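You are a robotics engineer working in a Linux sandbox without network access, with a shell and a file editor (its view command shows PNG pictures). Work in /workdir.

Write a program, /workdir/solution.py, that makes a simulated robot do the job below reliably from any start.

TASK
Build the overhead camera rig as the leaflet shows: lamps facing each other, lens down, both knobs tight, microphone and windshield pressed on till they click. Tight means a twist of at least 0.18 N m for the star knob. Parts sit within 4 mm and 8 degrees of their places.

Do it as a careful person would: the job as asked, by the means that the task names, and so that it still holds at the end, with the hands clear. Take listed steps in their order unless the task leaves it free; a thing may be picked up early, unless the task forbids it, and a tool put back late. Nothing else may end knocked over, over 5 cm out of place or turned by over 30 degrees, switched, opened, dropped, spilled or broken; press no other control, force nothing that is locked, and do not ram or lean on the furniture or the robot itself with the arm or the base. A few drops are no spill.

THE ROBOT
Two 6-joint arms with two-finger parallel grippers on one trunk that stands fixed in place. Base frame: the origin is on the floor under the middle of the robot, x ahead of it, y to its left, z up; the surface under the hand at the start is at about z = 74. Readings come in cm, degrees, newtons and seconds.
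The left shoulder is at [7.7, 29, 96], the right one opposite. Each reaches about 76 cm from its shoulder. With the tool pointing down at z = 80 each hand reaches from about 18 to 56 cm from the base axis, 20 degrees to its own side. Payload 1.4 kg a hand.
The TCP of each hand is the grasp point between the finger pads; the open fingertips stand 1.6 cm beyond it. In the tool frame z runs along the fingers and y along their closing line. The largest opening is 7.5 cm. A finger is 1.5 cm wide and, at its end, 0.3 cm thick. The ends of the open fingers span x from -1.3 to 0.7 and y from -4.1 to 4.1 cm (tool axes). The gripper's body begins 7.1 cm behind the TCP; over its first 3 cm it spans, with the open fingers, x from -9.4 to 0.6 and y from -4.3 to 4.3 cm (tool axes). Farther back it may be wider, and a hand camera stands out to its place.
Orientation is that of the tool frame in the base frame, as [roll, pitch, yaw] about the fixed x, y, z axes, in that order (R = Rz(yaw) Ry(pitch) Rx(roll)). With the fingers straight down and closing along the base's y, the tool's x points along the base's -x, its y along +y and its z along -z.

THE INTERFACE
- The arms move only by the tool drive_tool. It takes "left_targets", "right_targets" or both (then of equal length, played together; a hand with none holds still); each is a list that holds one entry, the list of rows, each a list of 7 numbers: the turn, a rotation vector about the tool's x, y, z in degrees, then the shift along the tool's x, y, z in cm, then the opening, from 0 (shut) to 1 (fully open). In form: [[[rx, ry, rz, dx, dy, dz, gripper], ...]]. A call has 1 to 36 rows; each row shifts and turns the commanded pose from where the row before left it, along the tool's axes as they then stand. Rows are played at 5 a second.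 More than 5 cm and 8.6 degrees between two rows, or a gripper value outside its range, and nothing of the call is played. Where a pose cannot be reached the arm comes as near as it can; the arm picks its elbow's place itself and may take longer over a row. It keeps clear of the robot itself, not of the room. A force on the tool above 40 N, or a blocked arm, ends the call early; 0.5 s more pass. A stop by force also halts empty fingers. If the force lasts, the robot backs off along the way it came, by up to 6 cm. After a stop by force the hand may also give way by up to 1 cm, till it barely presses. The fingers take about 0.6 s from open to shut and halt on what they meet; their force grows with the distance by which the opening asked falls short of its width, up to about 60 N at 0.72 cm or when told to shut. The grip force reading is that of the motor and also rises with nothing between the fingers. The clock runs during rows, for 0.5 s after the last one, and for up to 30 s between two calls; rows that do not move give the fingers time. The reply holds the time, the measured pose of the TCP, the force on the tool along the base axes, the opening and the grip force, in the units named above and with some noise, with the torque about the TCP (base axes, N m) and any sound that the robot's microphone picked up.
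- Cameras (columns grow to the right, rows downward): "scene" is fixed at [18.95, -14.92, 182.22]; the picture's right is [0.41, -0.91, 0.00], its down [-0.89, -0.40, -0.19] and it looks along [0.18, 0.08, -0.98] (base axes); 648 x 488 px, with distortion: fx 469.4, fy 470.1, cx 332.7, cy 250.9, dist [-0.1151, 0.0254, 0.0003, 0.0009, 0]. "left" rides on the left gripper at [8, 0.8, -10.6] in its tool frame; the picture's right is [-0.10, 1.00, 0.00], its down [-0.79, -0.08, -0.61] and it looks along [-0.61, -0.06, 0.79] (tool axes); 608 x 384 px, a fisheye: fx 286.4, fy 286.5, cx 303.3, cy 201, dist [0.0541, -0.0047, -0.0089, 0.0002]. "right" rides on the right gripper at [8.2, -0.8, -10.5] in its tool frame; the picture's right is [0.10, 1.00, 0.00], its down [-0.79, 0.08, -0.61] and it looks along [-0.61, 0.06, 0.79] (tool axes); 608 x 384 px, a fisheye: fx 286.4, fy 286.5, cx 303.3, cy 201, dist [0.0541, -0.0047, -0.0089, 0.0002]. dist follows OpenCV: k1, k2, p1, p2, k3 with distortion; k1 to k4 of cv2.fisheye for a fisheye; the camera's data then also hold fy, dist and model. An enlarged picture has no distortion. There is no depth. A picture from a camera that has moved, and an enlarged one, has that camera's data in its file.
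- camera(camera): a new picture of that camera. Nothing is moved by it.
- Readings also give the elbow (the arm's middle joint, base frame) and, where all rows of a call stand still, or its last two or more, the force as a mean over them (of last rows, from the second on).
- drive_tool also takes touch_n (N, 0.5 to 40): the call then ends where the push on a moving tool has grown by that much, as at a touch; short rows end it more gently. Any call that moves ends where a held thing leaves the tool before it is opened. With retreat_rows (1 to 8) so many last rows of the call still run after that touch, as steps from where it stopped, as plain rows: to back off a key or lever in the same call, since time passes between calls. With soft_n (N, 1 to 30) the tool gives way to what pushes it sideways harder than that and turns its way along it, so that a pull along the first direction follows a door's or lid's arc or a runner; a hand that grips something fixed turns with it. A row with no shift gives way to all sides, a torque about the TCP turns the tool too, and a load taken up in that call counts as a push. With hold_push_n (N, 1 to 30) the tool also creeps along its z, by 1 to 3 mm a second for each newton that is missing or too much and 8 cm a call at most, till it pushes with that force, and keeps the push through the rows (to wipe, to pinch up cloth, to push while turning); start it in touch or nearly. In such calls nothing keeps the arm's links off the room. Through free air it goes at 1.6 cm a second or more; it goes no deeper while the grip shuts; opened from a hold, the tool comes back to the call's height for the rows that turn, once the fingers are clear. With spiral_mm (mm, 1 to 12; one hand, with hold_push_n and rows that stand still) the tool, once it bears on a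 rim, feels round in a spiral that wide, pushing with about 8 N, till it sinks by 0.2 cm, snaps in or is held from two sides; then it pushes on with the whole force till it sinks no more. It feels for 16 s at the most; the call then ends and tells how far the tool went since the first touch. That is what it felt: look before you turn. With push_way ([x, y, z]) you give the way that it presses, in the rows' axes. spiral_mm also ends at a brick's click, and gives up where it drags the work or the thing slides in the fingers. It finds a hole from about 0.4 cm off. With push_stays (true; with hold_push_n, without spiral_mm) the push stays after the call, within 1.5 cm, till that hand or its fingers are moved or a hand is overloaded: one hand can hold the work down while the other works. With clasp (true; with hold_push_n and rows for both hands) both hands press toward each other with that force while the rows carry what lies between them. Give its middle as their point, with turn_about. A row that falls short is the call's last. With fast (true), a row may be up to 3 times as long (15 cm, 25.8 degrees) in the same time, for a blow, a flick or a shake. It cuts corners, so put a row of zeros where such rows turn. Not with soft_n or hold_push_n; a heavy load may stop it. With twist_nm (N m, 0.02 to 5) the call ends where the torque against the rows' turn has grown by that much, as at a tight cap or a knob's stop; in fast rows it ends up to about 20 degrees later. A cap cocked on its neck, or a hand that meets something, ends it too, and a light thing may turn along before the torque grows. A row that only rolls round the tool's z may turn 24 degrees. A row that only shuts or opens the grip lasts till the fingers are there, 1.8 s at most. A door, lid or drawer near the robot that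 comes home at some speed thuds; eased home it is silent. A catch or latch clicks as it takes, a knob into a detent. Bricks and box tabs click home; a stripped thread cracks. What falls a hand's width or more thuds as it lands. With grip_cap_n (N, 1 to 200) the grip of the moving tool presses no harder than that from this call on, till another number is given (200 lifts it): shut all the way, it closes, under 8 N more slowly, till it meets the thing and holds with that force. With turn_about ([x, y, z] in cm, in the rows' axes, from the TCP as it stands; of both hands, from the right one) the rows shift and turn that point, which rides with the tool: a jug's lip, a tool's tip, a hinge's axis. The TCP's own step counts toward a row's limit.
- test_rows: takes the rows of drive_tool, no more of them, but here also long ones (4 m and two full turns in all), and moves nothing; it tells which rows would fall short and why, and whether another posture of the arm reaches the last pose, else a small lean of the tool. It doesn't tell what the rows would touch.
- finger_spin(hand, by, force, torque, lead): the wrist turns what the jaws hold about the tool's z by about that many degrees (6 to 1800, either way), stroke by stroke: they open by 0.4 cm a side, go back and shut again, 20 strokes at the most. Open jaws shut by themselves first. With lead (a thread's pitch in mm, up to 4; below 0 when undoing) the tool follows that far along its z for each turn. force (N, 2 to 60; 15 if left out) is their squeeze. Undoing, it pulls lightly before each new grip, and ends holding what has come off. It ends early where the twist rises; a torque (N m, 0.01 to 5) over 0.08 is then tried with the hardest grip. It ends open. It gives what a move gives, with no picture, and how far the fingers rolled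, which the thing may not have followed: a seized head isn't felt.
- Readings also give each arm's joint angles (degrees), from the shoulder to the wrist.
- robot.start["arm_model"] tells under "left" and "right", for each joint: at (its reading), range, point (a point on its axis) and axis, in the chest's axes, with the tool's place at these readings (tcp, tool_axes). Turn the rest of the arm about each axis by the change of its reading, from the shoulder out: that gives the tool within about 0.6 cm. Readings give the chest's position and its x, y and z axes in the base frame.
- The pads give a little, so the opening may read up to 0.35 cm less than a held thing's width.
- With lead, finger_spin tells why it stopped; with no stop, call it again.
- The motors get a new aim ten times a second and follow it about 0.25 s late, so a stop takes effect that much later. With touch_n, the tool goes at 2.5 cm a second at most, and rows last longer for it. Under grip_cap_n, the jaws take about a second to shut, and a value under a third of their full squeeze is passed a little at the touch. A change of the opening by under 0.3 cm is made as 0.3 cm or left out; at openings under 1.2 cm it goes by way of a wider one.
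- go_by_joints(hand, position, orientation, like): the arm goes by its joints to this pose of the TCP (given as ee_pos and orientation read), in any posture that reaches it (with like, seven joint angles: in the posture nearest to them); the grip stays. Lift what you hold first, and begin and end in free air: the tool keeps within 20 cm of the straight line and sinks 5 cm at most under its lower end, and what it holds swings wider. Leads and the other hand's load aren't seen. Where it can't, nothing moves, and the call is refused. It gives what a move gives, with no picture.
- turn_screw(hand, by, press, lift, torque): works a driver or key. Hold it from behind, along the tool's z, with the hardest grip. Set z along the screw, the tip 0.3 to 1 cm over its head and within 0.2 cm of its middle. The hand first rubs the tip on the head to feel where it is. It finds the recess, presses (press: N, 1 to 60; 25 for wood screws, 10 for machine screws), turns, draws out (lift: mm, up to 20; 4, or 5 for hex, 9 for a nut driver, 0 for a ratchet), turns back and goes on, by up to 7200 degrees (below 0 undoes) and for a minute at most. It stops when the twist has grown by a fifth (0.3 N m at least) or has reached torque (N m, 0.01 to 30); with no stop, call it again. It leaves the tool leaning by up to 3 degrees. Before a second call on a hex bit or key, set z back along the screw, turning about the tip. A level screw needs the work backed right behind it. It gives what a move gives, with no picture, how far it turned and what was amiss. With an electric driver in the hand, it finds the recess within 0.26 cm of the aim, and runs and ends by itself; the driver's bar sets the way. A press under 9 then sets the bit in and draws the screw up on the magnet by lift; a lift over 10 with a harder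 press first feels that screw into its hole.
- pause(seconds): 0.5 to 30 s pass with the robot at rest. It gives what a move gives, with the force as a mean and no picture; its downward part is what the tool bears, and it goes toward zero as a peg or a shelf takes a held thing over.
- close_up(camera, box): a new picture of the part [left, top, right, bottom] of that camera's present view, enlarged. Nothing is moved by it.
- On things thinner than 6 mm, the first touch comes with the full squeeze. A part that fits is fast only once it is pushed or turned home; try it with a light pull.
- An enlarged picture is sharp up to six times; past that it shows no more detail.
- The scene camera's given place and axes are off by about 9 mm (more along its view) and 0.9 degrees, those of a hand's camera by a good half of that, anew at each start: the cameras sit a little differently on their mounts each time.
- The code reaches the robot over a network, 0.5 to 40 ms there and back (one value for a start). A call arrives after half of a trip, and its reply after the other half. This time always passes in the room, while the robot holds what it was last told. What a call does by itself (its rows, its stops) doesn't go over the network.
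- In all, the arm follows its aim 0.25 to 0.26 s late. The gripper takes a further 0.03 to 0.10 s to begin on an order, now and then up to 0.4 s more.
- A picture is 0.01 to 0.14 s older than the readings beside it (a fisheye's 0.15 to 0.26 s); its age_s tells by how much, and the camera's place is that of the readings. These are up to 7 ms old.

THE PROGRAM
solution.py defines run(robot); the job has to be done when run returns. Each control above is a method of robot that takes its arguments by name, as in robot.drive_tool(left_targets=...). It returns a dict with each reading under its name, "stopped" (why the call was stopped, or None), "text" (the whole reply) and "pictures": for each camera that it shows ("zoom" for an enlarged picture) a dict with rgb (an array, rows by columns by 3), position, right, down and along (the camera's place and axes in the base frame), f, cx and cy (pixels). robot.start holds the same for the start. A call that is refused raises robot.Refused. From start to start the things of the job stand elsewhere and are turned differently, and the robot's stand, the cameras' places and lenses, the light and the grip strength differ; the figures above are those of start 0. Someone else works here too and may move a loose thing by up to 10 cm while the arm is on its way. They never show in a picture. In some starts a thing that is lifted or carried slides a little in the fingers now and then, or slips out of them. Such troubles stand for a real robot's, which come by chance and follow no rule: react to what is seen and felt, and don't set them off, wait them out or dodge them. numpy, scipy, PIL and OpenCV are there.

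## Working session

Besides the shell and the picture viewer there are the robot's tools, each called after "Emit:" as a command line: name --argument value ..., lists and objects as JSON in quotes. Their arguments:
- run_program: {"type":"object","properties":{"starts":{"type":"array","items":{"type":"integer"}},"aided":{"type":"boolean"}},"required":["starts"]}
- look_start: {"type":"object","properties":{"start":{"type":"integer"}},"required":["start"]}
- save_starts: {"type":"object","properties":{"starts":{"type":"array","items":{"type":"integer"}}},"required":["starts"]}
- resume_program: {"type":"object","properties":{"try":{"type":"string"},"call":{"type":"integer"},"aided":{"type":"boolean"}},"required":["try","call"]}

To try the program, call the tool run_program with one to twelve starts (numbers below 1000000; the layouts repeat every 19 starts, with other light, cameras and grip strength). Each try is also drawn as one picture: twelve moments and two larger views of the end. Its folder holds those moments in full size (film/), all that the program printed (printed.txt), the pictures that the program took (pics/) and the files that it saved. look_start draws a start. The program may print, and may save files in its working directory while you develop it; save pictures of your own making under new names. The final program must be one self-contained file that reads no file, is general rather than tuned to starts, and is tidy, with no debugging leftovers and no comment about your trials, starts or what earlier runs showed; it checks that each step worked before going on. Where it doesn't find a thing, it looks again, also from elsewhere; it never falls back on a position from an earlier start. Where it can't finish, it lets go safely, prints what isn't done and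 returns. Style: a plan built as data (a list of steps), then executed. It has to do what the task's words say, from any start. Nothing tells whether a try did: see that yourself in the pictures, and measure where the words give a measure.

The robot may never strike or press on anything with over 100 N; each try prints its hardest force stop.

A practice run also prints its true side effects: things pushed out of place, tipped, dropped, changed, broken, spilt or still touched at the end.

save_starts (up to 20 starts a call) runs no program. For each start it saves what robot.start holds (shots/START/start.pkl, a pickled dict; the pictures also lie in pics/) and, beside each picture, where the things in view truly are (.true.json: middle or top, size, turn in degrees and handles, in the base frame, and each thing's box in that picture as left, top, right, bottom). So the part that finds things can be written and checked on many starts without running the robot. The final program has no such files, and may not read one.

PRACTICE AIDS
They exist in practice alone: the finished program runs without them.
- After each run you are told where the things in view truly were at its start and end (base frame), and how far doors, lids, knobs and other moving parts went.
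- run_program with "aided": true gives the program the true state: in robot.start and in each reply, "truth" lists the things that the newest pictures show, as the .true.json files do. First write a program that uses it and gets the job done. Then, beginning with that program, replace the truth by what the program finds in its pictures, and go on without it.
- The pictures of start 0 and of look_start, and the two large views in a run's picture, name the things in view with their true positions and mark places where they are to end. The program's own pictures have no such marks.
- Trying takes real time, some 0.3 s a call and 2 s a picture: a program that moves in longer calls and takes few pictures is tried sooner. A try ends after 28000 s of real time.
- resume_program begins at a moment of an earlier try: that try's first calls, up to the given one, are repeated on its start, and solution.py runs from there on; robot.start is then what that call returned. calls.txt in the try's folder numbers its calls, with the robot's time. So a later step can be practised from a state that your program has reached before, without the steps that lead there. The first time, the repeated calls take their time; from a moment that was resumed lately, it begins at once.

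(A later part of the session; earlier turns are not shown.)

```bash
cd /workdir && cat dev/src/c_arm.py dev/src/d_lens.py
```

```text
# -------------------------------------------------------------------------------------- arms

JOINT_LOW = np.array([-148, -88, 22, -88, 15, -118])
JOINT_HIGH = np.array([173, 118, 145, 88, 165, 118])
STIFFNESS = np.radians([80, 80, 80, 10, 10, 10])        # N m per degree by which a joint is held off its aim
FRICTION = np.array([.15, .25, .3, .3, .35, .3])        # how far each joint trails its aim in free air
FULL_GAP = 7.5


def links(side, q):
    """The frames of the six links and of the tool, for one set of joint angles or for many."""
    q = np.moveaxis(q, -1, 0)
    frames = [at(6, 30 * side, 96) @ rz(-side * q[0])]
    for joint in (at(2) @ ry(q[1]), at(z=26.4) @ ry(q[2] - 90), at(24.5, 0, 6) @ ry(q[3]),
                  at(7.4) @ rz(side * (q[4] - 90)), rx(-side * q[5]), at(16.63, 0, -4.4) @ ry(90)):
        frames.append(frames[-1] @ joint)
    return frames


def joints_for(side, T):
    """Inverse kinematics. A pose out of reach gives a straight elbow, which lies outside the limits."""
    wrist = apply(T, [-4.4, 0, -16.63]) - [6, 30 * side, 96]
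    bearing = np.degrees(np.arctan2(wrist[..., 1], wrist[..., 0]))
    R = rz(-bearing) @ T @ ry(-90)
    pitch = (np.arctan2(-R[..., 2, 0], R[..., 0, 0]) + np.pi / 2) % (2 * np.pi) - np.pi / 2
    yaw, roll = np.arcsin(np.clip(R[..., 1, 0], -1, 1)), np.arctan2(-R[..., 1, 2], R[..., 1, 1])
    out = length(wrist[..., :2]) - 2 - 7.4 * np.cos(pitch)
    up = wrist[..., 2] + 7.4 * np.sin(pitch)
    upper, fore = 26.4, np.hypot(24.5, 6)
    bend = np.arccos(np.clip((out ** 2 + up ** 2 - upper ** 2 - fore ** 2) / (2 * upper * fore), -1, 1))
    shoulder = np.arctan2(out, up) - np.arctan2(fore * np.sin(bend), upper + fore * np.cos(bend))
    elbow = bend + np.arctan2(6, 24.5)
    return np.degrees(np.stack([-side * np.radians(bearing), shoulder, elbow, pitch - shoulder - elbow + np.pi / 2,
                                np.pi / 2 + side * yaw, -side * roll], -1))


def slack(q):
    """The distance to the nearest joint limit."""
    return np.minimum(q - JOINT_LOW, JOINT_HIGH - q).min(-1)


def joint_axes(side):
    """For each link: about which of its axes it turns, and which way."""
    return [(2, -side), (1, 1), (1, 1), (1, 1), (2, side), (0, -side)]


def joint_torques(side, q, point, force):
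    """The torques that exert a force at a point."""
    return np.array([sign * np.cross(point - T[:3, 3], force) @ T[:3, axis] / 100
                     for T, (axis, sign) in zip(links(side, q), joint_axes(side))])


def gravity_torques(side, q):
    frames = links(side, q)
    masses = [(1.47, (0, 0, 13)), (.98, (12, 0, 5.4)), (.47, (5, 0, 5)), (.4, (2, 0, 0)), (.75, (8.5, 0, -.3))]
    total, moment, weight = np.zeros(np.shape(q)), 0, 0
    for j in range(5, 0, -1):
        mass, centre = masses[j - 1]
        moment, weight = moment + mass * apply(frames[j], centre), weight + mass
        axis, sign = joint_axes(side)[j]
        lever = moment - weight * frames[j][..., :3, 3]
        total[..., j] = sign * (np.cross(lever, -.0981 * UP) * frames[j][..., :3, axis]).sum(-1)
    return total


def finger_shape(gap):
    sections = [box((-.57, .64), (0, .29), (1.58, 1.58)), box((-2.96, .85), (.01, .63), (-1.36, -1.36)),
                box((-7.3, .95), (.24, 2.52), (-6.2, -6.2))]
    return Shape(black=twice([np.vstack(sections[:2]), np.vstack(sections[1:])], y=max(gap, .02) / 2))


def palm_shape(gap):
    """The rest of the hand, roughly: it only serves to tell what is hidden."""
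    return Shape(black=twice([box((-9.4, 1.1), (.05, 2.7), (-7, -4.6))], y=max(gap, .02) / 2)
                 + [box((-9.4, 1.1), 9, (-8.6, -6.2)), lathe((3, -19), (3, -8), sides=8) - [4.4, 0, 0]])


def finger_balls(gap):
    """Balls (x, y, z, radius) that fill the fingers. For many gaps, a set of balls for each."""
    rows = [(1.45, .15, -.6, 3), (.7, .2, -1.2, 3), (0, .25, -1.7, 4), (-.8, .3, -2.3, 4), (-1.7, .35, -3, 4),
            (-2.8, .6, -3.9, 4), (-4.2, .9, -5.3, 4), (-5.9, 1.25, -8.3, 5)]
    balls = np.array([(x, side * (r - .03 * min(z, 0)), z, r) for z, r, heel, count in rows
                      for x in np.linspace(heel, min(.45, .95 - r), count) for side in (1, -1)])
    return balls + np.multiply.outer(gap, np.sign(balls) * [0, .5, 0, 0])


PALM_BALLS = [(x, y, -8.2, 1.9) for x in (-8.2, -5.7, -3.1, -.6) for y in (-3.1, 0, 3.1)] + [
    (-4.4, 0, z, 4) for z in (-11, -14, -17)] + [(x, 0, -12.2, 1.3) for x in (.5, 3, 5.5)]
LINK_BALLS = {2: [(x, 0, 6, 4.8) for x in (6, 12, 18, 24.5)], 3: [(7.4, 0, 6.5, 5), (3.5, 0, 3, 4.5)]}


class Arm:
    """One arm: where its tool truly is for given motor readings, learnt from what its camera sees."""

    # Uncertainty of the arm's footing (6), joint zeros (6), sag per N m (6) and camera mount (6).
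    PRIOR = np.array([1.5, 1.5, 1.5, 1.5, 1.5, 1.5] + [2.5] * 6 + [.01, .1, .1, .25, .6, .3] + [.6] * 3 + [1] * 3)
    USUAL = np.array([0] * 12 + [0, .07, .07, .2, .5, 0] + [0] * 6, float)
    # How far a single pose strays from the learnt model.
    STRAY = np.array([.08] * 3 + [.15] * 3)

    def __init__(self, name, start):
        self.name, self.side = name, 1 if name == 'left' else -1
        self.lens = Lens(start['pictures'][name])
        self.errors, self.doubt = self.USUAL.copy(), np.diag(self.PRIOR ** 2)
        self.sightings, self.mount_sighting = [], None
        self.correction = np.eye(4)
        self.tool = Frame(np.eye(4))
        self.fingers, self.palm = Frame(np.eye(4), self.tool), Frame(np.eye(4), self.tool)
        self.held, self.opening, self.gap = None, 1.0, None
        self.aim, self.lead = None, np.zeros(6)     # the motors' aim as a pose, and how far friction keeps it ahead
        self.located = False                        # whether the hand's pose has been seen since it last travelled
        self.read(start)
        self.given_mount = inv(self.reading) @ self.lens.given_pose
        self.camera = Frame(self.given_mount, self.tool)

    def read(self, reply):
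        R = Rotation.from_euler('xyz', reply[self.name + '_orientation'], degrees=True).as_matrix()
        self.reading = pose(reply[self.name + '_ee_pos'], R)
        self.q = joints_for(self.side, self.reading)
        self.force = np.array(reply[self.name + '_force'])  #dbg
        self.torque = np.array(reply[self.name + '_torque'])
        if self.aim is None or reply.get('stopped'):
            self.aim = self.reading
        ahead = joints_for(self.side, self.aim) - self.q
        self.lead = np.clip(ahead, -FRICTION, FRICTION)
        self.strain = STIFFNESS * (ahead - self.lead)
        self.tool.T = self.correction @ self.bent_pose()
        gap = reply[self.name + '_finger_gap']
        if self.gap is None or abs(gap - self.gap) > .02:
            self.gap, self.fingers.shape, self.palm.shape = gap, finger_shape(gap), palm_shape(gap)

    def footing(self, errors):
        foot = at(6, 30 * self.side, 96)
        return foot @ motion(errors[:6]) @ inv(foot)

    def true_links(self, q, errors=None):
        errors = self.errors if errors is None else errors
        bent = q + errors[6:12] + errors[12:18] * gravity_torques(self.side, q)
        return [self.footing(errors) @ frame for frame in links(self.side, bent)]

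    def true_pose(self, q, errors=None):
        return self.true_links(q, errors)[-1]

    def bent_pose(self):
        """The tool's present pose by the model, with the arm bent by what it presses on."""
        return self.true_pose(self.q - self.errors[12:18] * self.strain)

    def feel_free(self):
        """Takes it that the hand touches nothing, so that only friction keeps the joints from their aim."""
        self.aim, self.strain = links(self.side, self.q + self.lead)[-1], np.zeros(6)
        self.tool.T = self.correction @ self.bent_pose()

    def solve(self, T):
        """The motor angles that bring the tool to the true pose T."""
        bent = joints_for(self.side, inv(self.correction @ self.footing(self.errors)) @ T)
        q = bent - self.errors[6:12]
        for _ in range(2):
            q = bent - self.errors[6:12] - self.errors[12:18] * gravity_torques(self.side, q)
        return q

    def slack(self, q):
        return np.minimum(slack(q), slack(q + self.errors[6:12]))

    def balls(self, q, gap, load=None):
        """Balls that fill the hand, its load and the forearm, for each set of joint angles."""
        frames = self.true_links(q)
        lens = apply(self.given_mount, [0, 0, -1.5])
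        groups = [(frames[6], finger_balls(gap)), (frames[6], np.array(PALM_BALLS + [(*lens, 2.7)]))]
        groups += [(frames[j], np.array(balls)) for j, balls in LINK_BALLS.items()]
        if load is not None:
            balls = load.shape.outline()
            groups.append((frames[6] @ load.T, balls))
        placed = []
        for frame, balls in groups:
            centres = apply(self.correction @ frame, balls[..., :3])
            placed.append(np.concatenate([centres, np.broadcast_to(balls[..., 3:], centres.shape[:-1] + (1,))], -1))
        return np.concatenate(placed, -2)

    def bulk(self):
        """A few large balls that enclose the arm as it stands."""
        frames = self.true_links(self.q)
        parts = {1: [(0, 0, z, 6) for z in (9, 18, 26.4)], **LINK_BALLS,
                 6: [(-1, 0, -1, 5.2), (-4.4, 0, -7, 8), (-4.4, 0, -15, 5), (7, 0, -11.5, 4.5)]}
        return np.array([(*apply(frames[j], ball[:3]), ball[3]) for j, balls in parts.items() for ball in balls])

    def screen(self):
        """Balls that fill what of the arm may hide things from the other arm's camera, but for the fingers."""
        fingers = len(finger_balls(self.gap))
        return np.vstack([self.balls(self.q, self.gap)[fingers:], self.bulk()[:3]])

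    def camera_pose(self, q, errors):
        return self.true_pose(q, errors) @ self.given_mount @ motion(errors[18:])

    def camera_jacobian(self, q, onward=np.eye(4)):
        """How a frame that rides on the camera moves with each of the errors."""
        here = self.camera_pose(q, self.errors) @ onward
        moved = [self.camera_pose(q, self.errors + 1e-3 * step) @ onward for step in np.eye(24)]
        return np.stack([delta(here, there) for there in moved], -1) * 1e3

    def uncertainty(self, onward):
        """The covariance of the present pose of a frame that rides on the camera."""
        J = self.camera_jacobian(self.q, onward)
        return 2 * (J @ self.doubt @ J.T + np.diag(self.STRAY ** 2))

    def pixels(self, points):
        return self.lens.project(apply(inv(self.camera.world), points))

    def learn(self):
        """Fits the arm's errors to all sightings: motor angles, the camera's pose there, and its covariance."""
        for _ in range(3):
            H = np.diag(self.PRIOR ** -2.0)
            b = H @ (self.USUAL - self.errors)
            if self.mount_sighting:
                seen, covariance = self.mount_sighting
                weight = np.linalg.inv(covariance)
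                H[18:, 18:] += weight
                b[18:] += weight @ (delta(self.given_mount, seen) - self.errors[18:])
            if self.sightings:
                q, seen, covariance = map(np.array, zip(*self.sightings))
                misses, J = delta(self.camera_pose(q, self.errors), seen), self.camera_jacobian(q)
                weights = np.linalg.inv(covariance + np.diag(self.STRAY ** 2))
                surprise = np.einsum('ni,nij,nj->n', misses, weights, misses)
                weights /= (1 + surprise / max(20, 3 * np.median(surprise)))[:, None, None]
                H += np.einsum('nia,nij,njb->ab', J, weights, J, optimize=True)
                b += np.einsum('nia,nij,nj->a', J, weights, misses, optimize=True)
            self.doubt = np.linalg.inv(H)
            self.errors = self.errors + self.doubt @ b
        self.camera.T = self.given_mount @ motion(self.errors[18:])
        self.correct(self.bent_pose())

    def correct(self, T):
        """Takes T as the tool's present pose, and nearby poses as off by the same amount."""
        self.correction = T @ inv(self.bent_pose())
        self.tool.T = T


# ------------------------------------------------------------------------------------ vision

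class Lens:
    """The projection of a picture: fisheye, or pinhole for an enlarged one."""

    def __init__(self, picture):
        axes = np.array([picture['right'], picture['down'], picture['along']]).T
        self.given_pose = pose(picture['position'], Rotation.from_matrix(axes).as_matrix())
        self.focal = np.array([picture['f'], picture.get('fy', picture['f'])])
        self.centre = np.array([picture['cx'], picture['cy']])
        self.size = np.array(picture['rgb'].shape[1::-1])
        self.fisheye = np.r_[picture['dist'][::-1], 1] if picture.get('model') == 'fisheye' else None

    def project(self, points):
        if self.fisheye is None:
            return points[..., :2] / np.maximum(points[..., 2:], 1e-3) * self.focal + self.centre
        off_axis = np.minimum(np.arctan2(length(points[..., :2]), points[..., 2]), 1.5)[..., None]
        return unit(points[..., :2]) * off_axis * np.polyval(self.fisheye, off_axis ** 2) * self.focal + self.centre

    def rays(self, pixels):
        flat = (pixels - self.centre) / self.focal
        if self.fisheye is None:
            return unit(np.concatenate([flat, np.ones_like(flat[..., :1])], -1))
        off_axis = radius = length(flat)[..., None]
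        for _ in range(6):
            off_axis = radius / np.polyval(self.fisheye, off_axis ** 2)
        return np.concatenate([unit(flat) * np.sin(off_axis), np.cos(off_axis)], -1)

    def shows(self, pixels, border=0):
        return ((pixels >= border) & (pixels <= self.size - 1 - border)).all(-1)


MIX = np.array([[1 / 3, 1 / 3, 1 / 3], [1.5, -1.5, 0], [-.5, -.5, 1]], np.float32)
TINTS = np.array([colour or [np.nan] * 3 for colour in COLOURS.values()]) @ MIX.T


def sample(image, pixels):
    """The image's values at an array of pixel positions."""
    flat = np.asarray(pixels, np.float32).reshape(-1, 2)
    padded = np.resize(flat, (len(flat) // 512 + 1, 512, 2))
    values = cv2.remap(image, padded, None, cv2.INTER_LINEAR, borderMode=cv2.BORDER_REPLICATE)
    return values.reshape(-1, *image.shape[2:])[:len(flat)].reshape(pixels.shape[:-1] + image.shape[2:])


def cast(frames, origin, rays):
    """Distance, normal, material and index of the shaped frame that each ray meets first."""
    distance, normal = np.full(len(rays), np.inf), np.zeros((len(rays), 3))
    material, index = np.zeros(len(rays), int), np.full(len(rays), -1)
    for i, frame in enumerate(frames):
        T = frame.world
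        centre = apply(T, frame.shape.middle) - origin
        near = np.flatnonzero(centre @ centre - np.maximum(rays @ centre, 0) ** 2 < frame.shape.radius ** 2)
        if len(near):
            t, n, m = frame.shape.cast(apply(inv(T), origin), rays[near] @ T[:3, :3])
            first = t < distance[near]
            near = near[first]
            distance[near], normal[near], material[near], index[near] = t[first], n[first] @ T[:3, :3].T, m[first], i
    return distance, normal, material, index


def screened(eye, points, balls):
    """Whether any of the balls lies between the eye and each point."""
    rays, centres = points - eye, balls[:, :3] - eye[..., None, :]
    along = ((centres * rays[..., None, :]).sum(-1) / (rays ** 2).sum(-1)[..., None]).clip(0, 1)
    return (length(centres - along[..., None] * rays[..., None, :]) < balls[:, 3]).any(-1)


@dataclass
class Edges:
    """Points on the visible edges of one thing in one view."""
    view: object
    thing: Frame
    points: np.ndarray      # in the thing's frame
    pixels: np.ndarray
    normals: np.ndarray
    contrast: np.ndarray    # the expected step in colour along each normal; zero where unknown
    scale: float            # pixels per cm

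    def match(self, reach):
        """Finds each point's edge in the picture within `reach` cm, favouring a shift that all agree on."""
        R = int(np.clip(reach * self.scale, 3, 70))
        steps, along = np.arange(-R, R + 1), self.normals[:, ::-1] * [1, -1]
        lines = self.pixels[:, None] + np.arange(-R - 1, R + 2)[:, None] * self.normals[:, None]
        profile = sum(sample(self.view.features, lines + a * along[:, None]) for a in (-2, 0, 2)) / 3
        slope = (profile[:, 2:] - profile[:, :-2]) / (profile[..., :1].mean(1, keepdims=True) + 20)
        expected = length(self.contrast)[:, None]
        response = np.where(expected > 0, (slope * unit(self.contrast)[:, None]).sum(2), length(slope))
        strength = np.clip((response - .02) / (.06 + .1 * expected), 0, 1) * np.where(expected > 0, 1, .6)
        rows, centre, width = np.arange(len(lines)), 0, R
        if R > 6:
            width = max(R // 3, 3)
            shifts = grid(*[np.linspace(-.75 * R, .75 * R, 19)] * 2).reshape(-1, 2)
            offsets = np.clip(np.round(shifts @ self.normals.T), -R, R).astype(int)
            blurred = ndimage.uniform_filter1d(ndimage.maximum_filter1d(strength, width), width)
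            votes = blurred[rows, offsets + R].mean(1) * (1 - .15 * (length(shifts) / R) ** 2)
            centre = offsets[votes.argmax(), :, None]
        peak = response == ndimage.maximum_filter1d(response, 3)
        peak[:, [0, -1]] = False
        merit = peak * (strength + .3 * response) * np.exp(-((steps - centre) / width) ** 2)
        j = merit.argmax(1).clip(1, 2 * R - 1)
        before, top, after = response[rows, j - 1], response[rows, j], response[rows, j + 1]
        offset = steps[j] + np.clip(.5 * (before - after) / np.minimum(before - 2 * top + after, -1e-6), -.5, .5)
        self.found = self.pixels + offset[:, None] * self.normals
        self.weight = strength[rows, j] * peak[rows, j]
        self.noise, self.width = .45 + .012 * self.scale, width

    def misses(self):
        return ((self.found - self.view.pixels(apply(self.thing.world, self.points))) * self.normals).sum(1)

    def hits(self):
        return (np.minimum(3 * self.weight, 1) * (np.abs(self.misses()) < 2.2 * self.noise)).sum()

    def jacobian(self, frames):
        points = apply(self.thing.world, self.points)
        moved = self.view.pixels(points + 1e-3 * np.eye(3)[:, None]) - self.view.pixels(points)
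        gradient = (moved * self.normals).sum(2).T * 1e3
        J = np.zeros((len(points), len(frames), 6))
        for i, frame in enumerate(frames):
            sign = self.thing.rides_on(frame) - self.view.camera.rides_on(frame)
            if sign:
                T = frame.world
                local = gradient @ T[:3, :3]
                J[:, i] = sign * np.c_[local, np.radians(np.cross(apply(inv(T), points), local))]
        return J.reshape(len(points), -1)


class View:
    """One picture, with the frame of the camera that took it and the balls that fill the other arm."""

    def __init__(self, picture, arm, screen):
        self.screen = screen
        self.lens, self.rgb = Lens(picture), picture['rgb'].astype(np.float32)
        self.features = cv2.GaussianBlur(self.rgb, (0, 0), .8) @ MIX.T
        self.arm, self.q, self.camera, self.hand = arm, arm.q, arm.camera, [arm.fingers, arm.palm]

    def freeze(self):
        """Leaves the view where it was taken, so that it stays true when the arm moves on."""
        camera = Frame(self.camera.world)
        self.hand = [Frame(inv(camera.T) @ part.world, camera, part.shape) for part in self.hand]
        self.camera = camera
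        return self

    def pixels(self, points):
        return self.lens.project(apply(inv(self.camera.world), points))

    def edges(self, thing, others, spacing=5):
        shape, T, eye = thing.shape, thing.world, self.camera.world[:3, 3]
        scale = self.lens.focal[0] / length(apply(T, shape.middle) - eye)
        facing = ((apply(inv(T), eye) - shape.corners[shape.edges[:, 0]])[:, None] * shape.normals).sum(2) > 0
        ends = apply(T, shape.corners)[shape.edges[(facing[:, 0] != facing[:, 1]) | (shape.crease & facing.all(1))]]
        spans = length(unit(ends[:, 0] - eye) - unit(ends[:, 1] - eye)) * self.lens.focal[0]
        counts = (spans / max(spacing, scale / 6) + np.arange(len(ends)) * .618 % 1).astype(int)
        edge = np.repeat(np.arange(len(ends)), counts)
        share = (np.arange(len(edge)) - (np.cumsum(counts) - counts)[edge] + .5) / counts[edge]
        tangents = (ends[:, 1] - ends[:, 0])[edge]
        points = ends[edge, 0] + tangents * share[:, None]
        inside = self.lens.shows(self.pixels(points), 4) & ~screened(eye, points, self.screen)
        points, tangents = points[inside], unit(tangents[inside])
        across = unit(np.cross(points - eye, tangents))
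        frames = list(dict.fromkeys([thing, *others, *self.hand]))
        (d1, n1, m1, _), (d2, n2, m2, _) = [cast(frames, eye, unit(points + a * across - eye)) for a in (.004, -.004)]
        seen = (np.maximum(d1, d2) > length(points - eye) - .05) & (
            (m1 != m2) | ((n1 * n2).sum(1) < .85) | (np.abs(np.minimum(d1, 1e3) - np.minimum(d2, 1e3)) > .25))
        if seen.sum() < 4:
            return None
        points, tangents, across, a, b = points[seen], tangents[seen], across[seen], TINTS[m1[seen]], TINTS[m2[seen]]
        pixels = self.pixels(points)
        normals = unit(self.pixels(points + .01 * tangents) - pixels)[:, ::-1] * [1, -1]
        normals *= np.sign(((self.pixels(points + .01 * across) - pixels) * normals).sum(1))[:, None]
        contrast = np.nan_to_num((a - b) / ((a + b)[:, :1] / 2 + 20))
        contrast[length(contrast) < .3] = 0
        return Edges(self, thing, apply(inv(T), points), pixels, normals, contrast, scale)


def spread(frame, shift, turning, axes=np.eye(4)):
    """A covariance of a frame's pose in its own axes, from standard deviations along the given axes."""
    R = np.kron(np.eye(2), frame.world[:3, :3].T @ axes[:3, :3])
    return R @ np.diag(np.r_[np.broadcast_to(shift, 3), np.broadcast_to(turning, 3)] ** 2.0) @ R.T


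def on_table(frame, shift=1.0, yaw=12.0):
    return spread(frame, (shift, shift, .02), (.2, .2, yaw))


def in_slot(frame):
    return spread(frame, (.15, .15, .05), (2, 2, 3))


def in_hand(frame):
    """The pads fix a part along their closing line; it can slide and swivel between them."""
    return spread(frame, (.4, .08, .4), (2, 8, 2), frame.parent.world)


def in_seat(frame):
    return spread(frame, .3, 4)


def in_place(frame):
    """The rig has some play, and the more so the higher up."""
    sway = .03 + .006 * (frame.world[2, 3] - TABLE)
    return spread(frame, (sway, sway, .03), .5)


@dataclass
class Fit:
    support: dict       # per thing: the share of its edges that the pictures bear out
    clearest: dict      # the same in the one picture that shows it best
    information: dict   # per frame: what the pictures alone tell about it

    def covariance(self, frame):
        return np.linalg.inv(self.information[frame] + 1e-3 * np.eye(6))


def fit(views, things, others, priors, reaches=(.5, .2, .08, .05)):
    """Moves the frames in `priors` (frame: covariance) till the things' edges lie on those in the pictures."""
    frames = list(priors)
    starts = [frame.T for frame in frames]
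    prior = linalg.block_diag(*[np.linalg.inv(priors[frame]) for frame in frames])
    for reach in reaches:
        found = [e for view in views for thing in things if (e := view.edges(thing, [*things, *others]))]
        for edges in found:
            edges.match(reach)
        for relax in (.5, .3, .2, .12):
            H, b = np.zeros_like(prior), np.zeros(len(prior))
            for edges in found:
                misses, J = edges.misses(), edges.jacobian(frames)
                tolerance = max(relax * edges.width, 1.5 * edges.noise)
                if relax == .5:
                    tolerance += np.median(np.abs(misses))
                weight = edges.weight / (1 + (misses / tolerance) ** 2) ** 2 / edges.noise ** 2
                weight *= min(1, 50 / len(misses))
                H, b = H + J.T @ (J * weight[:, None]), b + J.T @ (misses * weight)
            drift = np.concatenate([delta(start, frame.T) for start, frame in zip(starts, frames)])
            for frame, step in zip(frames, np.linalg.solve(H + prior, b - prior @ drift).reshape(-1, 6)):
                frame.T = frame.T @ motion(step)
    support, clearest = {}, {}
    for thing in things:
        hits, counts = np.array([(0, 0)] + [(e.hits(), len(e.points)) for e in found if e.thing is thing]).T
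        support[thing], clearest[thing] = hits.sum() / (counts.sum() + 5), (hits / (counts + 15)).max()
    return Fit(support, clearest, {frame: H[6 * i:6 * i + 6, 6 * i:6 * i + 6] for i, frame in enumerate(frames)})
```

```bash
cd /workdir && cat dev/src/e_find.py dev/src/f_plan.py
```

```text
# ---------------------------------------------------------------------------- finding things

# Ranges of log brightness, log red/green and log blue/green, each relative to the table's.
CLASSES = {
    'table': ((-.9, .5), (-.07, .07), (-.07, .07)), 'black': ((-4, -.7), (.05, .45), (-.2, .35)),
    'pale': ((-.6, 2), (.1, .33), (-.1, .25)), 'pink': ((-.4, 1), (.42, .8), (-.12, .15)),
    'red': ((-2, 0), (.75, 3), (-.4, .4)), 'yellow': ((-1, 1), (.2, .6), (-3, -.6)),
    'wood': ((-1.3, .4), (.25, .85), (-.9, -.13)), 'blue': ((-2, 1), (-2, .35), (.26, 3))}
CELL = .5
TABLE_EDGE = 18.0
FLOOR_PLAN = np.arange(15, 85, CELL), np.arange(-72, 66, CELL)


def hidden(view, arms):
    """A mask of the pixels in which the robot may be in the way."""
    pixels = grid(*[np.arange(0, n, 4) + 1.5 for n in view.lens.size[::-1]])[..., ::-1]
    camera, own = view.camera.world, view.lens.rays(pixels.reshape(-1, 2))
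    rays = own @ camera[:3, :3].T
    mask = (cast(view.hand, camera[:3, 3], rays)[3] >= 0) | (own[:, 2] < .52)
    for arm in arms:
        if arm is not view.arm:
            centres, radii = arm.bulk()[:, :3] - camera[:3, 3], arm.bulk()[:, 3]
            mask |= ((centres ** 2).sum(1) - np.maximum(rays @ centres.T, 0) ** 2 < radii ** 2).any(1)
    mask = ndimage.binary_dilation(mask.reshape(pixels.shape[:2]))
    return cv2.resize(mask.astype(np.float32), tuple(view.lens.size.tolist()))


def classify(view, arms):
    """An image with one channel for each colour class and a last one that tells where the room is seen."""
    seen = hidden(view, arms) < .1
    rgb = cv2.GaussianBlur(view.rgb, (0, 0), .7) + 8
    features = np.log(np.dstack([rgb.mean(2), rgb[..., 0] / rgb[..., 1], rgb[..., 2] / rgb[..., 1]]))
    spots = view.pixels(grid(np.arange(28, 62), np.arange(-50, 50), [TABLE]).reshape(-1, 3))
    spots = spots[view.lens.shows(spots) & (sample(seen.astype(np.float32), spots) > .5)]
    tints = sample(features, spots)
    like = length(tints[::10, None, 1:] - tints[:, 1:]) < .05
    features -= np.median(tints[like[like.sum(1).argmax()]], axis=0)
    masks = [cv2.inRange(features, *np.transpose(ranges)) > 0 for ranges in CLASSES.values()]
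    return (np.dstack([*masks, seen]) & seen[..., None]).astype(np.uint8) * 255


def spot_rig(view):
    """Where a wide view alone puts the rig, going by its pink mat; None if it is not seen well."""
    count, labels, stats, _ = cv2.connectedComponentsWithStats(view.classes[..., list(CLASSES).index('pink')].copy())
    if count < 2:
        return None
    pixels = np.argwhere(labels == 1 + stats[1:, cv2.CC_STAT_AREA].argmax())[:, ::-1]
    eye, rays = view.camera.world[:3, 3], view.lens.rays(pixels) @ view.camera.world[:3, :3].T
    points = eye + rays * (TABLE + 1.66 - eye[2]) / np.minimum(rays[:, 2:], -.1)
    middle, (width, depth), yaw = cv2.minAreaRect(points[:, :2].astype(np.float32))
    yaw = (yaw + 90 * (width > depth) + 90) % 180 - 90
    best, support = None, .55
    for nudge in (0, 6, -6):
        rig = Thing(BASE, at(*middle, TABLE) @ rz(yaw + nudge) @ at(.57))
        result = fit([view], [rig], [], {rig: spread(rig, 3, 5)}, (2.5, 1.6, 1, .6, .4, .25, .15))
        if result.support[rig] > support:
            best, support = rig.T, result.support[rig]
    return best


class Evidence:
    """For each cell of the space above the table: the share of the wide views that show each colour class there."""

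    def __init__(self, views):
        self.views = views
        self.cells = grid(*FLOOR_PLAN, TABLE + CELL * np.arange(18)).astype(np.float32)
        self.taken = np.zeros(self.cells.shape[:3], bool)
        votes = 0
        for view in views:
            pixels = view.pixels(self.cells)
            weight = view.lens.shows(pixels) / length(self.cells - view.camera.world[:3, 3]) ** 2
            votes = votes + sample(view.classes, pixels) * weight.astype(np.float32)[..., None]
        self.share = dict(zip(CLASSES, np.moveaxis(votes[..., :-1] / (votes[..., -1:] + .005), -1, 0)))

    def take(self, thing):
        """Marks the cells that a known thing accounts for."""
        near = length(self.cells - thing.middle) < thing.shape.radius + 1
        self.taken[near] |= thing.shape.distance(apply(inv(thing.world), self.cells[near])) < .6

    def best_views(self, point, count=7):
        """The nearest of the views that show a point."""
        def shown(view):
            pixel = view.pixels(point[None])
            return view.lens.shows(pixel, 8)[0] and sample(view.classes, pixel)[0, -1] > 127
        return sorted(filter(shown, self.views), key=lambda view: length(view.camera.world[:3, 3] - point))[:count]

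    def guesses(self, kind, count=8):
        """Places where the cells within a thing would have its colours and those around it the table's.

        Gives a score and the likely poses for each of the best places."""
        pad, (nx, ny) = int(kind.shape.radius / CELL) + 5, self.cells.shape[:2]
        free = ~self.taken & (self.cells[..., 0] > TABLE_EDGE)
        inner = sum(self.share[name] for name in kind.colours).clip(0, 1) * free
        inner *= np.sqrt((2.5 * ndimage.maximum_filter(self.share[kind.colours[0]], 3)).clip(0, 1))
        outer = np.maximum(np.maximum.accumulate((2 * self.share['table']).clip(0, 1), axis=2), .7 * self.taken)
        inner, outer = [np.pad(np.moveaxis(a, 2, 0), [(0, 0), (pad, pad), (pad, pad)]) for a in (inner, outer)]

        def mean(layers, points):
            cells = np.round(points / CELL).astype(int) + [pad, pad, 0]
            return sum(layers[k, i:i + nx, j:j + ny] for i, j, k in cells) / len(cells)

        scores, yaws, random = [], [], np.random.default_rng(0)
        for rest in kind.rests:
            corners = apply(rest, kind.shape.bounds)
            low, high = corners.min(0) - [1.5, 1.5, 0], np.minimum(corners.max(0) + 1.5, [99, 99, 8.5])
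            points = random.uniform(low, high, (6000, 3))
            distance = kind.shape.outside(apply(inv(rest), points))
            within, around = points[distance < -.1][:90], points[(distance > .8) & (distance < 1.5)][:60]
            turns = np.arange(0, kind.period(rest), min(20, 45 / kind.shape.radius))
            stack = [mean(inner, apply(rz(a), within)) * mean(outer, apply(rz(a), around)) for a in turns]
            scores.append(np.max(stack, 0).ravel())
            yaws.append(turns[np.argmax(stack, 0)].ravel())
        scores, spots = np.array(scores), self.cells[:, :, 0].reshape(-1, 3)
        for _ in range(count):
            near = length(spots - spots[scores.max(0).argmax()]) < 3
            best = (scores * near).argmax(1)
            yield scores.max(), [pose(spots[i]) @ rz(yaw[i] + flip) @ rest
                                 for i, score, yaw, rest in zip(best, scores, yaws, kind.rests)
                                 if score[i] > .8 * scores.max()
                                 for flip in (0, 180) if not flip or kind.folds % 2 or abs(rest[2, 2]) < .99]
            scores[:, near] = 0

    def clutter(self):
        """The height of whatever else stands in each column of cells, and where the table is bare."""
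        clear = self.share['table'] > .15
        bare = clear[..., 0] | ndimage.binary_dilation(self.taken.any(2), iterations=4)
        bare = ~ndimage.binary_opening(~bare, np.ones((2, 2)))
        on_table = np.maximum.accumulate(ndimage.binary_opening(bare, np.ones((5, 5))), axis=0)
        things = on_table & ~bare
        height = np.where(clear.any(2), CELL * clear.argmax(2), 14.0) * things
        labels = ndimage.label(height > 9)[0]
        leaflet = (labels > 0) & (np.bincount(labels.ravel())[labels] > 150 / CELL ** 2)
        height[leaflet] = np.minimum(1.5 + 2.1 * CELL * np.cumsum(leaflet, axis=0), 35)[leaflet]
        height[:, ~on_table.any(0)] = 99
        return height, bare & on_table


def best_fit(views, things, others, priors, reaches, poses):
    """Fits with the first thing starting from each of several poses, and keeps the best outcome.

    Gives that fit, and the other poses that did nearly as well."""
    thing, starts, trials = things[0], {frame: frame.T for frame in priors}, []
    for thing.T in poses:
        for frame, T in starts.items():
            frame.T = T
        result = fit(views, things, others, {**priors, thing: thing.stance(thing)}, reaches)
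        trials.append((result.support[thing], result, {frame: frame.T for frame in (thing, *priors)}))
    note('      trials', np.array([trial[0] for trial in trials]), level=3 + (len(poses) < 2))  #dbg
    trials.sort(key=lambda trial: -trial[0])
    support, result, ends = trials[0]
    for frame, T in ends.items():
        frame.T = T
    return result, [ends[thing] for other, _, ends in trials[1:] if other > .7 * support]


# ---------------------------------------------------------------------------------- planning

PEDESTAL = Shape(black=[box((-10, 16.5), 96, (78, 86.3))] + twice([lathe((6.5, 86), (6.5, 101), sides=8)], 6, 30))
CELLS = np.arange(0, 100.0), np.arange(-85, 85.0), np.arange(0, 50.0) + TABLE
APPROACH = 4.5      # the hand comes in and leaves along its fingers from at least this far
SPARE = 1.8         # the fingers open this much wider than a part to take it
RELEASE = 1.0       # and this much to let it go
LIFT = 3.0          # a part is lifted straight up at least this far
HOVER = 0.8         # and lined up this far above its seat's mouth
STOPOVER_COST = 1.5
MARGIN = 2.5        # on its way an arm keeps this far from everything
SWEEP = np.array([.7, .7, .55, .45, .35, .2])   # about how far the hand sweeps per degree of each joint


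def apart(balls, bulk):
    """Roughly, the least distance between each set of balls and an arm's bulk."""
    balls = balls[..., ::3, None, :]
    return (length(balls[..., :3] - bulk[:, :3]) - balls[..., 3] - bulk[:, 3]).min((-1, -2))


class Scene:
    """All that the arms have to keep clear of."""

    def __init__(self, arms):
        self.arms, self.things = arms, []
        self.clutter = grid(*CELLS)[..., 2] - TABLE - 17
        self.free_table = np.zeros(self.clutter.shape[:2], bool)

    def furnish(self, height, bare):
        """Takes in the clutter's heights and the bare table, both given on the floor plan."""
        cells = np.moveaxis((grid(*CELLS[:2]) - [axis[0] for axis in FLOOR_PLAN]) / CELL, -1, 0)
        height = ndimage.map_coordinates(ndimage.maximum_filter(height, 2), cells, order=0, mode='nearest')
        self.clutter = ndimage.distance_transform_edt(CELLS[2] - TABLE >= height[..., None]) - .5
        self.free_table = ndimage.map_coordinates(bare, cells, order=0)

    def distance(self, points, ignore=(), within=5.0):
        """The distance from points to the nearest fixed or loose thing, where it is less than `within`."""
        cell = (points - [axis[0] for axis in CELLS]).T
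        nearest = ndimage.map_coordinates(self.clutter, cell, order=1, mode='nearest')
        shapes = [(t.world, t.shape) for t in self.things if not any(t.rides_on(other) for other in ignore)]
        for T, shape in shapes + [(np.eye(4), PEDESTAL)]:
            corners = apply(T, shape.bounds)
            low, high = corners.min(0), corners.max(0)
            near = True
            for axis in range(3):
                near = near & (np.abs(points[:, axis] - (low + high)[axis] / 2) < (high - low)[axis] / 2 + within)
            if near.any():
                nearest[near] = np.minimum(nearest[near], shape.distance(apply(inv(T), points[near])))
        return nearest

    def other(self, arm):
        return self.arms[self.arms[0] is arm]

    def clearance(self, arm, q, gap, ignore=(), load=None, other_arm=True):
        """The least distance between the arm and anything else, for each set of joint angles (3 cm at most)."""
        balls = arm.balls(q, gap, load)
        points, radii = balls[..., :3].reshape(-1, 3), balls[..., 3].ravel()
        nearest = np.minimum(self.distance(points, [*ignore, arm.tool], radii + 3), points[:, 2] - TABLE) - radii
        nearest = nearest.reshape(balls.shape[:-1]).min(-1)
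        return np.minimum(nearest, np.minimum(apart(balls, self.other(arm).bulk()) - 2, 3) if other_arm else 3)

    def rate(self, arm, T, gap, ways, ignore):
        """The cost of working at each tool pose in T; infinite where it can't be done.

        `ways` lead from T to further poses that have to be free as well. The other arm will make room."""
        lean = angle_between(T[:, :3, 2], -UP)
        slant = np.abs(90 - angle_between(T[:, :3, 1], UP))
        cost = np.where((lean < 100) & (slant < 16), lean / 60 + slant / 6, np.inf)
        gap = np.minimum(np.broadcast_to(gap, cost.shape), FULL_GAP)
        room, clear = np.full(len(T), 90.0), np.full(len(T), 3.0)
        stations = [T] + [way(T) for way in ways]

        def room_at(poses, gaps):
            return self.clearance(arm, arm.solve(poses), gaps, ignore, other_arm=False)

        for poses in stations:
            live = np.isfinite(cost)
            room[live] = np.minimum(room[live], arm.slack(arm.solve(poses[live])))
            cost[room < 2] = np.inf
        for poses in stations:
            live = np.flatnonzero(np.isfinite(cost))
            for some in np.array_split(live, len(live) // 1500 + 1) if len(live) else ():
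                clear[some] = np.minimum(clear[some], room_at(poses[some], gap[some]))
            cost[clear < .08] = np.inf
        return cost + 8 / np.maximum(room, 1) + .3 / np.maximum(clear, .01)


def backed(distance):
    return lambda T: T @ at(z=-distance)


def raised(height):
    return lambda T: at(z=height) @ T


def standoff(shape, holds, gap):
    """How far the open hand has to back off from each hold of a shape to be well clear of it."""
    distances = APPROACH + 1.5 * np.arange(5)
    balls = finger_balls(np.minimum(gap, FULL_GAP))
    clear = [(shape.distance(apply(backed(d)(holds), balls[..., :3])) - balls[..., 3]).min(-1) > 1.2 for d in distances[:-1]]
    return distances[np.argmax(clear + [np.ones_like(clear[0])], axis=0)]


def ways_out(shape, holds, gap, count):
    """The ways by which `count` tool poses, which repeat these holds of a shape, are reached and left."""
    distance = np.resize(standoff(shape, holds, gap), count)
    return [backed(distance / 2), backed(distance)]


def swung(axis, angle):
    """Turns poses about the z axis of the frame `axis`."""
    return lambda T: axis @ rz(angle) @ inv(axis) @ T


@dataclass
class Options:
    """For each hold of a part: what it costs one arm at one place, and the tool's pose for it."""
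    cost: np.ndarray
    tool: np.ndarray


def rate_holds(scene, arm, thing, poses, ways, spare, chosen=slice(None), extra=0.0):
    """Rates the (chosen) holds of a thing at the best of several like poses, which may cost extra."""
    G, width, _ = [a[chosen] for a in thing.kind.holds]
    T = combine(poses, G)
    ways = ways + ways_out(thing.shape, G, width + spare, len(T))
    cost = scene.rate(arm, T, np.tile(width, len(poses)) + spare, ways, [thing]).reshape(len(poses), -1)
    cost += np.reshape(extra, (-1, 1))
    return Options(cost.min(0), T.reshape(len(poses), -1, 4, 4)[cost.argmin(0), np.arange(len(G))])


def rate_picks(scene, arm, thing, askew=False):
    """Rates the holds of a thing where it lies; if `askew`, also those that swing it round as the fingers shut."""
    poses, extra = thing.world @ thing.kind.symmetries, 0.0
    if askew:
        middle = pose(thing.middle)
        if thing.parent is None:
            turns = [(rz(a), abs(a) / 4) for a in (0, 10, -10, 20, -20)]
        else:
            turns = [(rz(0), 0)] + [(turn(axis, a), 2) for axis in range(3) for a in (5, -5)]
        extra = np.repeat([cost for _, cost in turns], len(poses))
        poses = combine([middle @ R @ inv(middle) for R, _ in turns], poses)
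    return rate_holds(scene, arm, thing, poses, [raised(LIFT)], SPARE, extra=extra)


def seat_poses(kind, seat):
    return seat @ (rz(np.arange(0, 360, 15)) if kind is KNOB else kind.symmetries)


def seat_ways(kind, seat):
    """Where else the hand has to get with a part at its seat: above it, and round with a knob."""
    return [raised(kind.depth + HOVER)] + [swung(seat, -a) for a in (45, 90) if kind is KNOB]


def rate_seats(scene, arm, thing, seat):
    return rate_holds(scene, arm, thing, seat_poses(thing.kind, seat), seat_ways(thing.kind, seat), RELEASE)


def free_spots(scene, thing, count=9):
    """Places on the table or on the rig's mat with room for a thing, spread over where the arms work well."""
    rig = next(t for t in scene.things if t.kind is BASE)
    spots = grid(np.arange(22, 56, 2), np.arange(-48, 49, 2), [TABLE]).reshape(-1, 3)
    spots = np.vstack([spots, apply(rig.world, [-.6, 0, 1.66])])
    size = thing.shape.radius
    ring = apply(rz(np.arange(0, 360, 30)), [size + 1.5, 0, 0])
    cells = np.round((spots[:, None] + ring)[..., :2] - [CELLS[0][0], CELLS[1][0]]).astype(int)
    on_table = scene.free_table[cells[..., 0], cells[..., 1]].all(1)
    room = scene.distance(spots + .8 * UP, [thing], 12) - size
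    room[-1] = scene.distance(spots[-1:] + 2 * UP, [thing, rig], 12)[0] - size if size < 4.5 else 0
    from_arm = np.hypot(spots[:, 0] - 6, np.abs(spots[:, 1]) - 30)
    merit = np.where(on_table & (room > 2), np.minimum(room, 7) - np.abs(from_arm - 35) / 4, -np.inf)
    chosen = []
    while len(chosen) < count and np.isfinite(merit.max()):
        chosen.append(spots[merit.argmax()])
        merit[length(spots - chosen[-1]) < 9] = -np.inf
    return chosen


def stopovers(scene, thing):
    """Poses in which a thing can be set down to be taken anew."""
    kind = thing.kind
    rests = [R for R in kind.rests if R is kind.rests[0] or R[2, 2] > .99] if kind.squeeze > 30 else []
    return [pose(spot) @ rz(yaw) @ R for spot in free_spots(scene, thing)
            for R in rests for yaw in np.arange(0, kind.period(R), 30)]


def shortlist(cost, count=24):
    """The indices of a spread of the cheaper finite costs."""
    order = np.argsort(cost)[:np.isfinite(cost).sum()]
    return order[np.unique((np.linspace(0, 1, count) ** 2 * (len(order) - 1)).astype(int))] if len(order) else order


def cheapest_at(scene, thing, poses, costs, spare):
    """For each pose of a thing: the least of the given costs per arm and hold plus the cost of using it there."""
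    best = np.full(len(poses), np.inf), [None] * len(poses)
    for arm, cost in costs.items():
        chosen = shortlist(cost)
        if not len(chosen):
            continue
        G, width, _ = [a[chosen] for a in thing.kind.holds]
        turns = thing.kind.symmetries[::3 if thing.kind.round else 1]
        T = combine(combine(poses, turns), G)
        ways = [raised(LIFT), ways_out(thing.shape, G, width + spare, len(T))[1]]
        total = scene.rate(arm, T, np.resize(width, len(T)) + spare, ways, [thing])
        total = total.reshape(len(poses), len(turns), -1).min(1) + cost[chosen]
        for i in np.flatnonzero(total.min(1) < best[0]):
            best[0][i], best[1][i] = total[i].min(), (arm, chosen[total[i].argmin()])
    return best


@dataclass
class Leg:
    """One carry: the arm, its hold of the part, where it takes it, and a stopover unless it ends in the seat."""
    cost: float
    arm: Arm = None
    hold: np.ndarray = None
    width: float = 0
    pick: np.ndarray = None
    stopover: np.ndarray = None


def plan_carry(scene, thing, seat, by_then=nullcontext, direct=True):
    """The first leg of the best way to bring a thing to its seat. `by_then` gives the scene for the last leg."""
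    G, width, hold_cost = thing.kind.holds
    with by_then():
        seats = {arm: rate_seats(scene, arm, thing, seat).cost + hold_cost for arm in scene.arms}
    best = Leg(np.inf)
    for askew in (False, True):
        picks = {arm: rate_picks(scene, arm, thing, askew) for arm in scene.arms}
        for arm in scene.arms if direct else ():
            total = picks[arm].cost + seats[arm]
            i = total.argmin()
            if total[i] < best.cost:
                best = Leg(total[i], arm, G[i], width[i], picks[arm].tool[i])
        least = min(p.cost.min() for p in picks.values()) + min(c.min() for c in seats.values())
        poses = stopovers(scene, thing) if least + STOPOVER_COST + 2 < best.cost else []
        if poses:
            there, how = cheapest_at(scene, thing, poses, {a: picks[a].cost + hold_cost for a in picks}, RELEASE)
            poses, how, there = zip(*[row for row in zip(poses, how, there) if row[1]]) if any(how) else ([], [], [])
        if poses:
            with by_then():
                total = there + cheapest_at(scene, thing, poses, seats, SPARE)[0] + STOPOVER_COST
            k = total.argmin()
            if total[k] < best.cost:
                arm, i = how[k]
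                best = Leg(total[k], arm, G[i], width[i], picks[arm].tool[i], poses[k])
        if np.isfinite(best.cost) and (best.cost < least + 12):
            break
    return best


def plan_path(scene, arm, goal):
    """Joint angles to pass through on the way to `goal`: the shortest free way in a random road map."""
    ends = np.array([arm.q, goal])
    room = scene.clearance(arm, ends, arm.gap, load=arm.held)

    def free(q):
        away = length((q[:, None] - ends) * SWEEP)
        needed = np.minimum((room - .15 + away / 6).min(1), MARGIN)
        return scene.clearance(arm, q, arm.gap, load=arm.held) >= needed

    def passable(a, b):
        return free(np.linspace(a, b, int(length((b - a) * SWEEP) / 1.2) + 2)).all()

    if passable(*ends):
        return ends
    poses, random = arm.true_pose(ends), np.random.default_rng(0)
    escapes = [raised(up)(backed(back)(poses)) for up in (0, 3, 7, 13, 20) for back in (0, 5, 10) if up or back]
    for count in (60, 400):
        nodes = ends[0] + random.uniform(-.1, 1.1, (count, 6)) * (ends[1] - ends[0])
        nodes += random.normal([0, -20, 0, 0, 0, 0], np.array([8, 15, 15, 20, 10, 10]) * (count / 60) ** .4, (count, 6))
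        nodes = np.vstack([arm.solve(np.vstack(escapes)), nodes])
        nodes = nodes[arm.slack(nodes) > 3]
        nodes = np.vstack([ends, nodes[free(nodes)]])
        cost, tried = length((nodes[:, None] - nodes) * SWEEP) ** 1.1 + 4, set()
        while len(tried) < 4 * count:
            total, previous = dijkstra(cost, indices=1, return_predecessors=True)
            if np.isinf(total[0]):
                break
            route = [0]
            while route[-1] != 1:
                route.append(previous[route[-1]])
            for a, b in zip(route, route[1:]):
                if (a, b) not in tried:
                    tried.add((a, b))
                    if not passable(nodes[a], nodes[b]):
                        cost[a, b] = cost[b, a] = 0
                        break
            else:
                return nodes[route]
    raise Mishap('there is no free way for the arm')


def plan_lookout(scene, arm, points, elsewhere):
    """Joint angles from which the arm's camera has a good view of some points, well away from the other arm."""
    other, spot = scene.other(arm), points.mean(0)
    q = np.random.default_rng(0).uniform([-35, -30, 50, -10, 50, -80], [70, 50, 135, 82, 130, 80], (30000, 6))
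    q = np.vstack([arm.q, q])
    cameras = arm.camera_pose(q, arm.errors)
    off_centre = arm.lens.project(apply(inv(cameras), spot)) - arm.lens.centre + [0, 95]
    sight = cameras[:, :3, 3] - spot
    merit = 30 / np.maximum(length(sight), 22) - length((q - arm.q) * SWEEP) / 250
    for viewer in [other] * int(length(other.tool.T[:3, 3] - spot) < 20) + [arm] * elsewhere:
        merit *= .3 + length(np.cross(unit(sight), unit(viewer.camera.world[:3, 3] - spot)))
    fitting = np.flatnonzero((np.abs(off_centre) < [160, 45]).all(1) & (cameras[:, 2, 3] > TABLE + 16))
    balls = arm.balls(q[fitting], arm.gap)
    low = (balls[..., 2] - balls[..., 3]).min(1) < TABLE + 11
    fitting = fitting[~low & (apart(balls, other.bulk()) > 7) & (arm.slack(q[fitting]) > 5)]
    fitting = fitting[np.argsort(-merit[fitting])[:600]]
    fitting = fitting[scene.clearance(arm, q[fitting], arm.gap) > 2.9]
    if not len(fitting):
        return None
    eyes = cameras[fitting, None, :3, 3]
    lines = points + np.linspace(.1, .95, 30)[:, None, None, None] * (eyes - points)
    blocked = (scene.distance(lines.reshape(-1, 3), [other.tool], 1) < 0).reshape(lines.shape[:-1]).any(0)
    blocked |= screened(eyes, points, np.vstack([other.balls(other.q, other.gap), other.screen()]))
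    merit = merit[fitting] * (1.05 - blocked.mean(1)) ** 2
    note('   lookout', arm.name, len(fitting), merit.max(), 1 - blocked.mean(1)[merit.argmax()], length(sight[fitting[merit.argmax()]]), level=2)  #dbg
    return q[fitting[merit.argmax()]]
```

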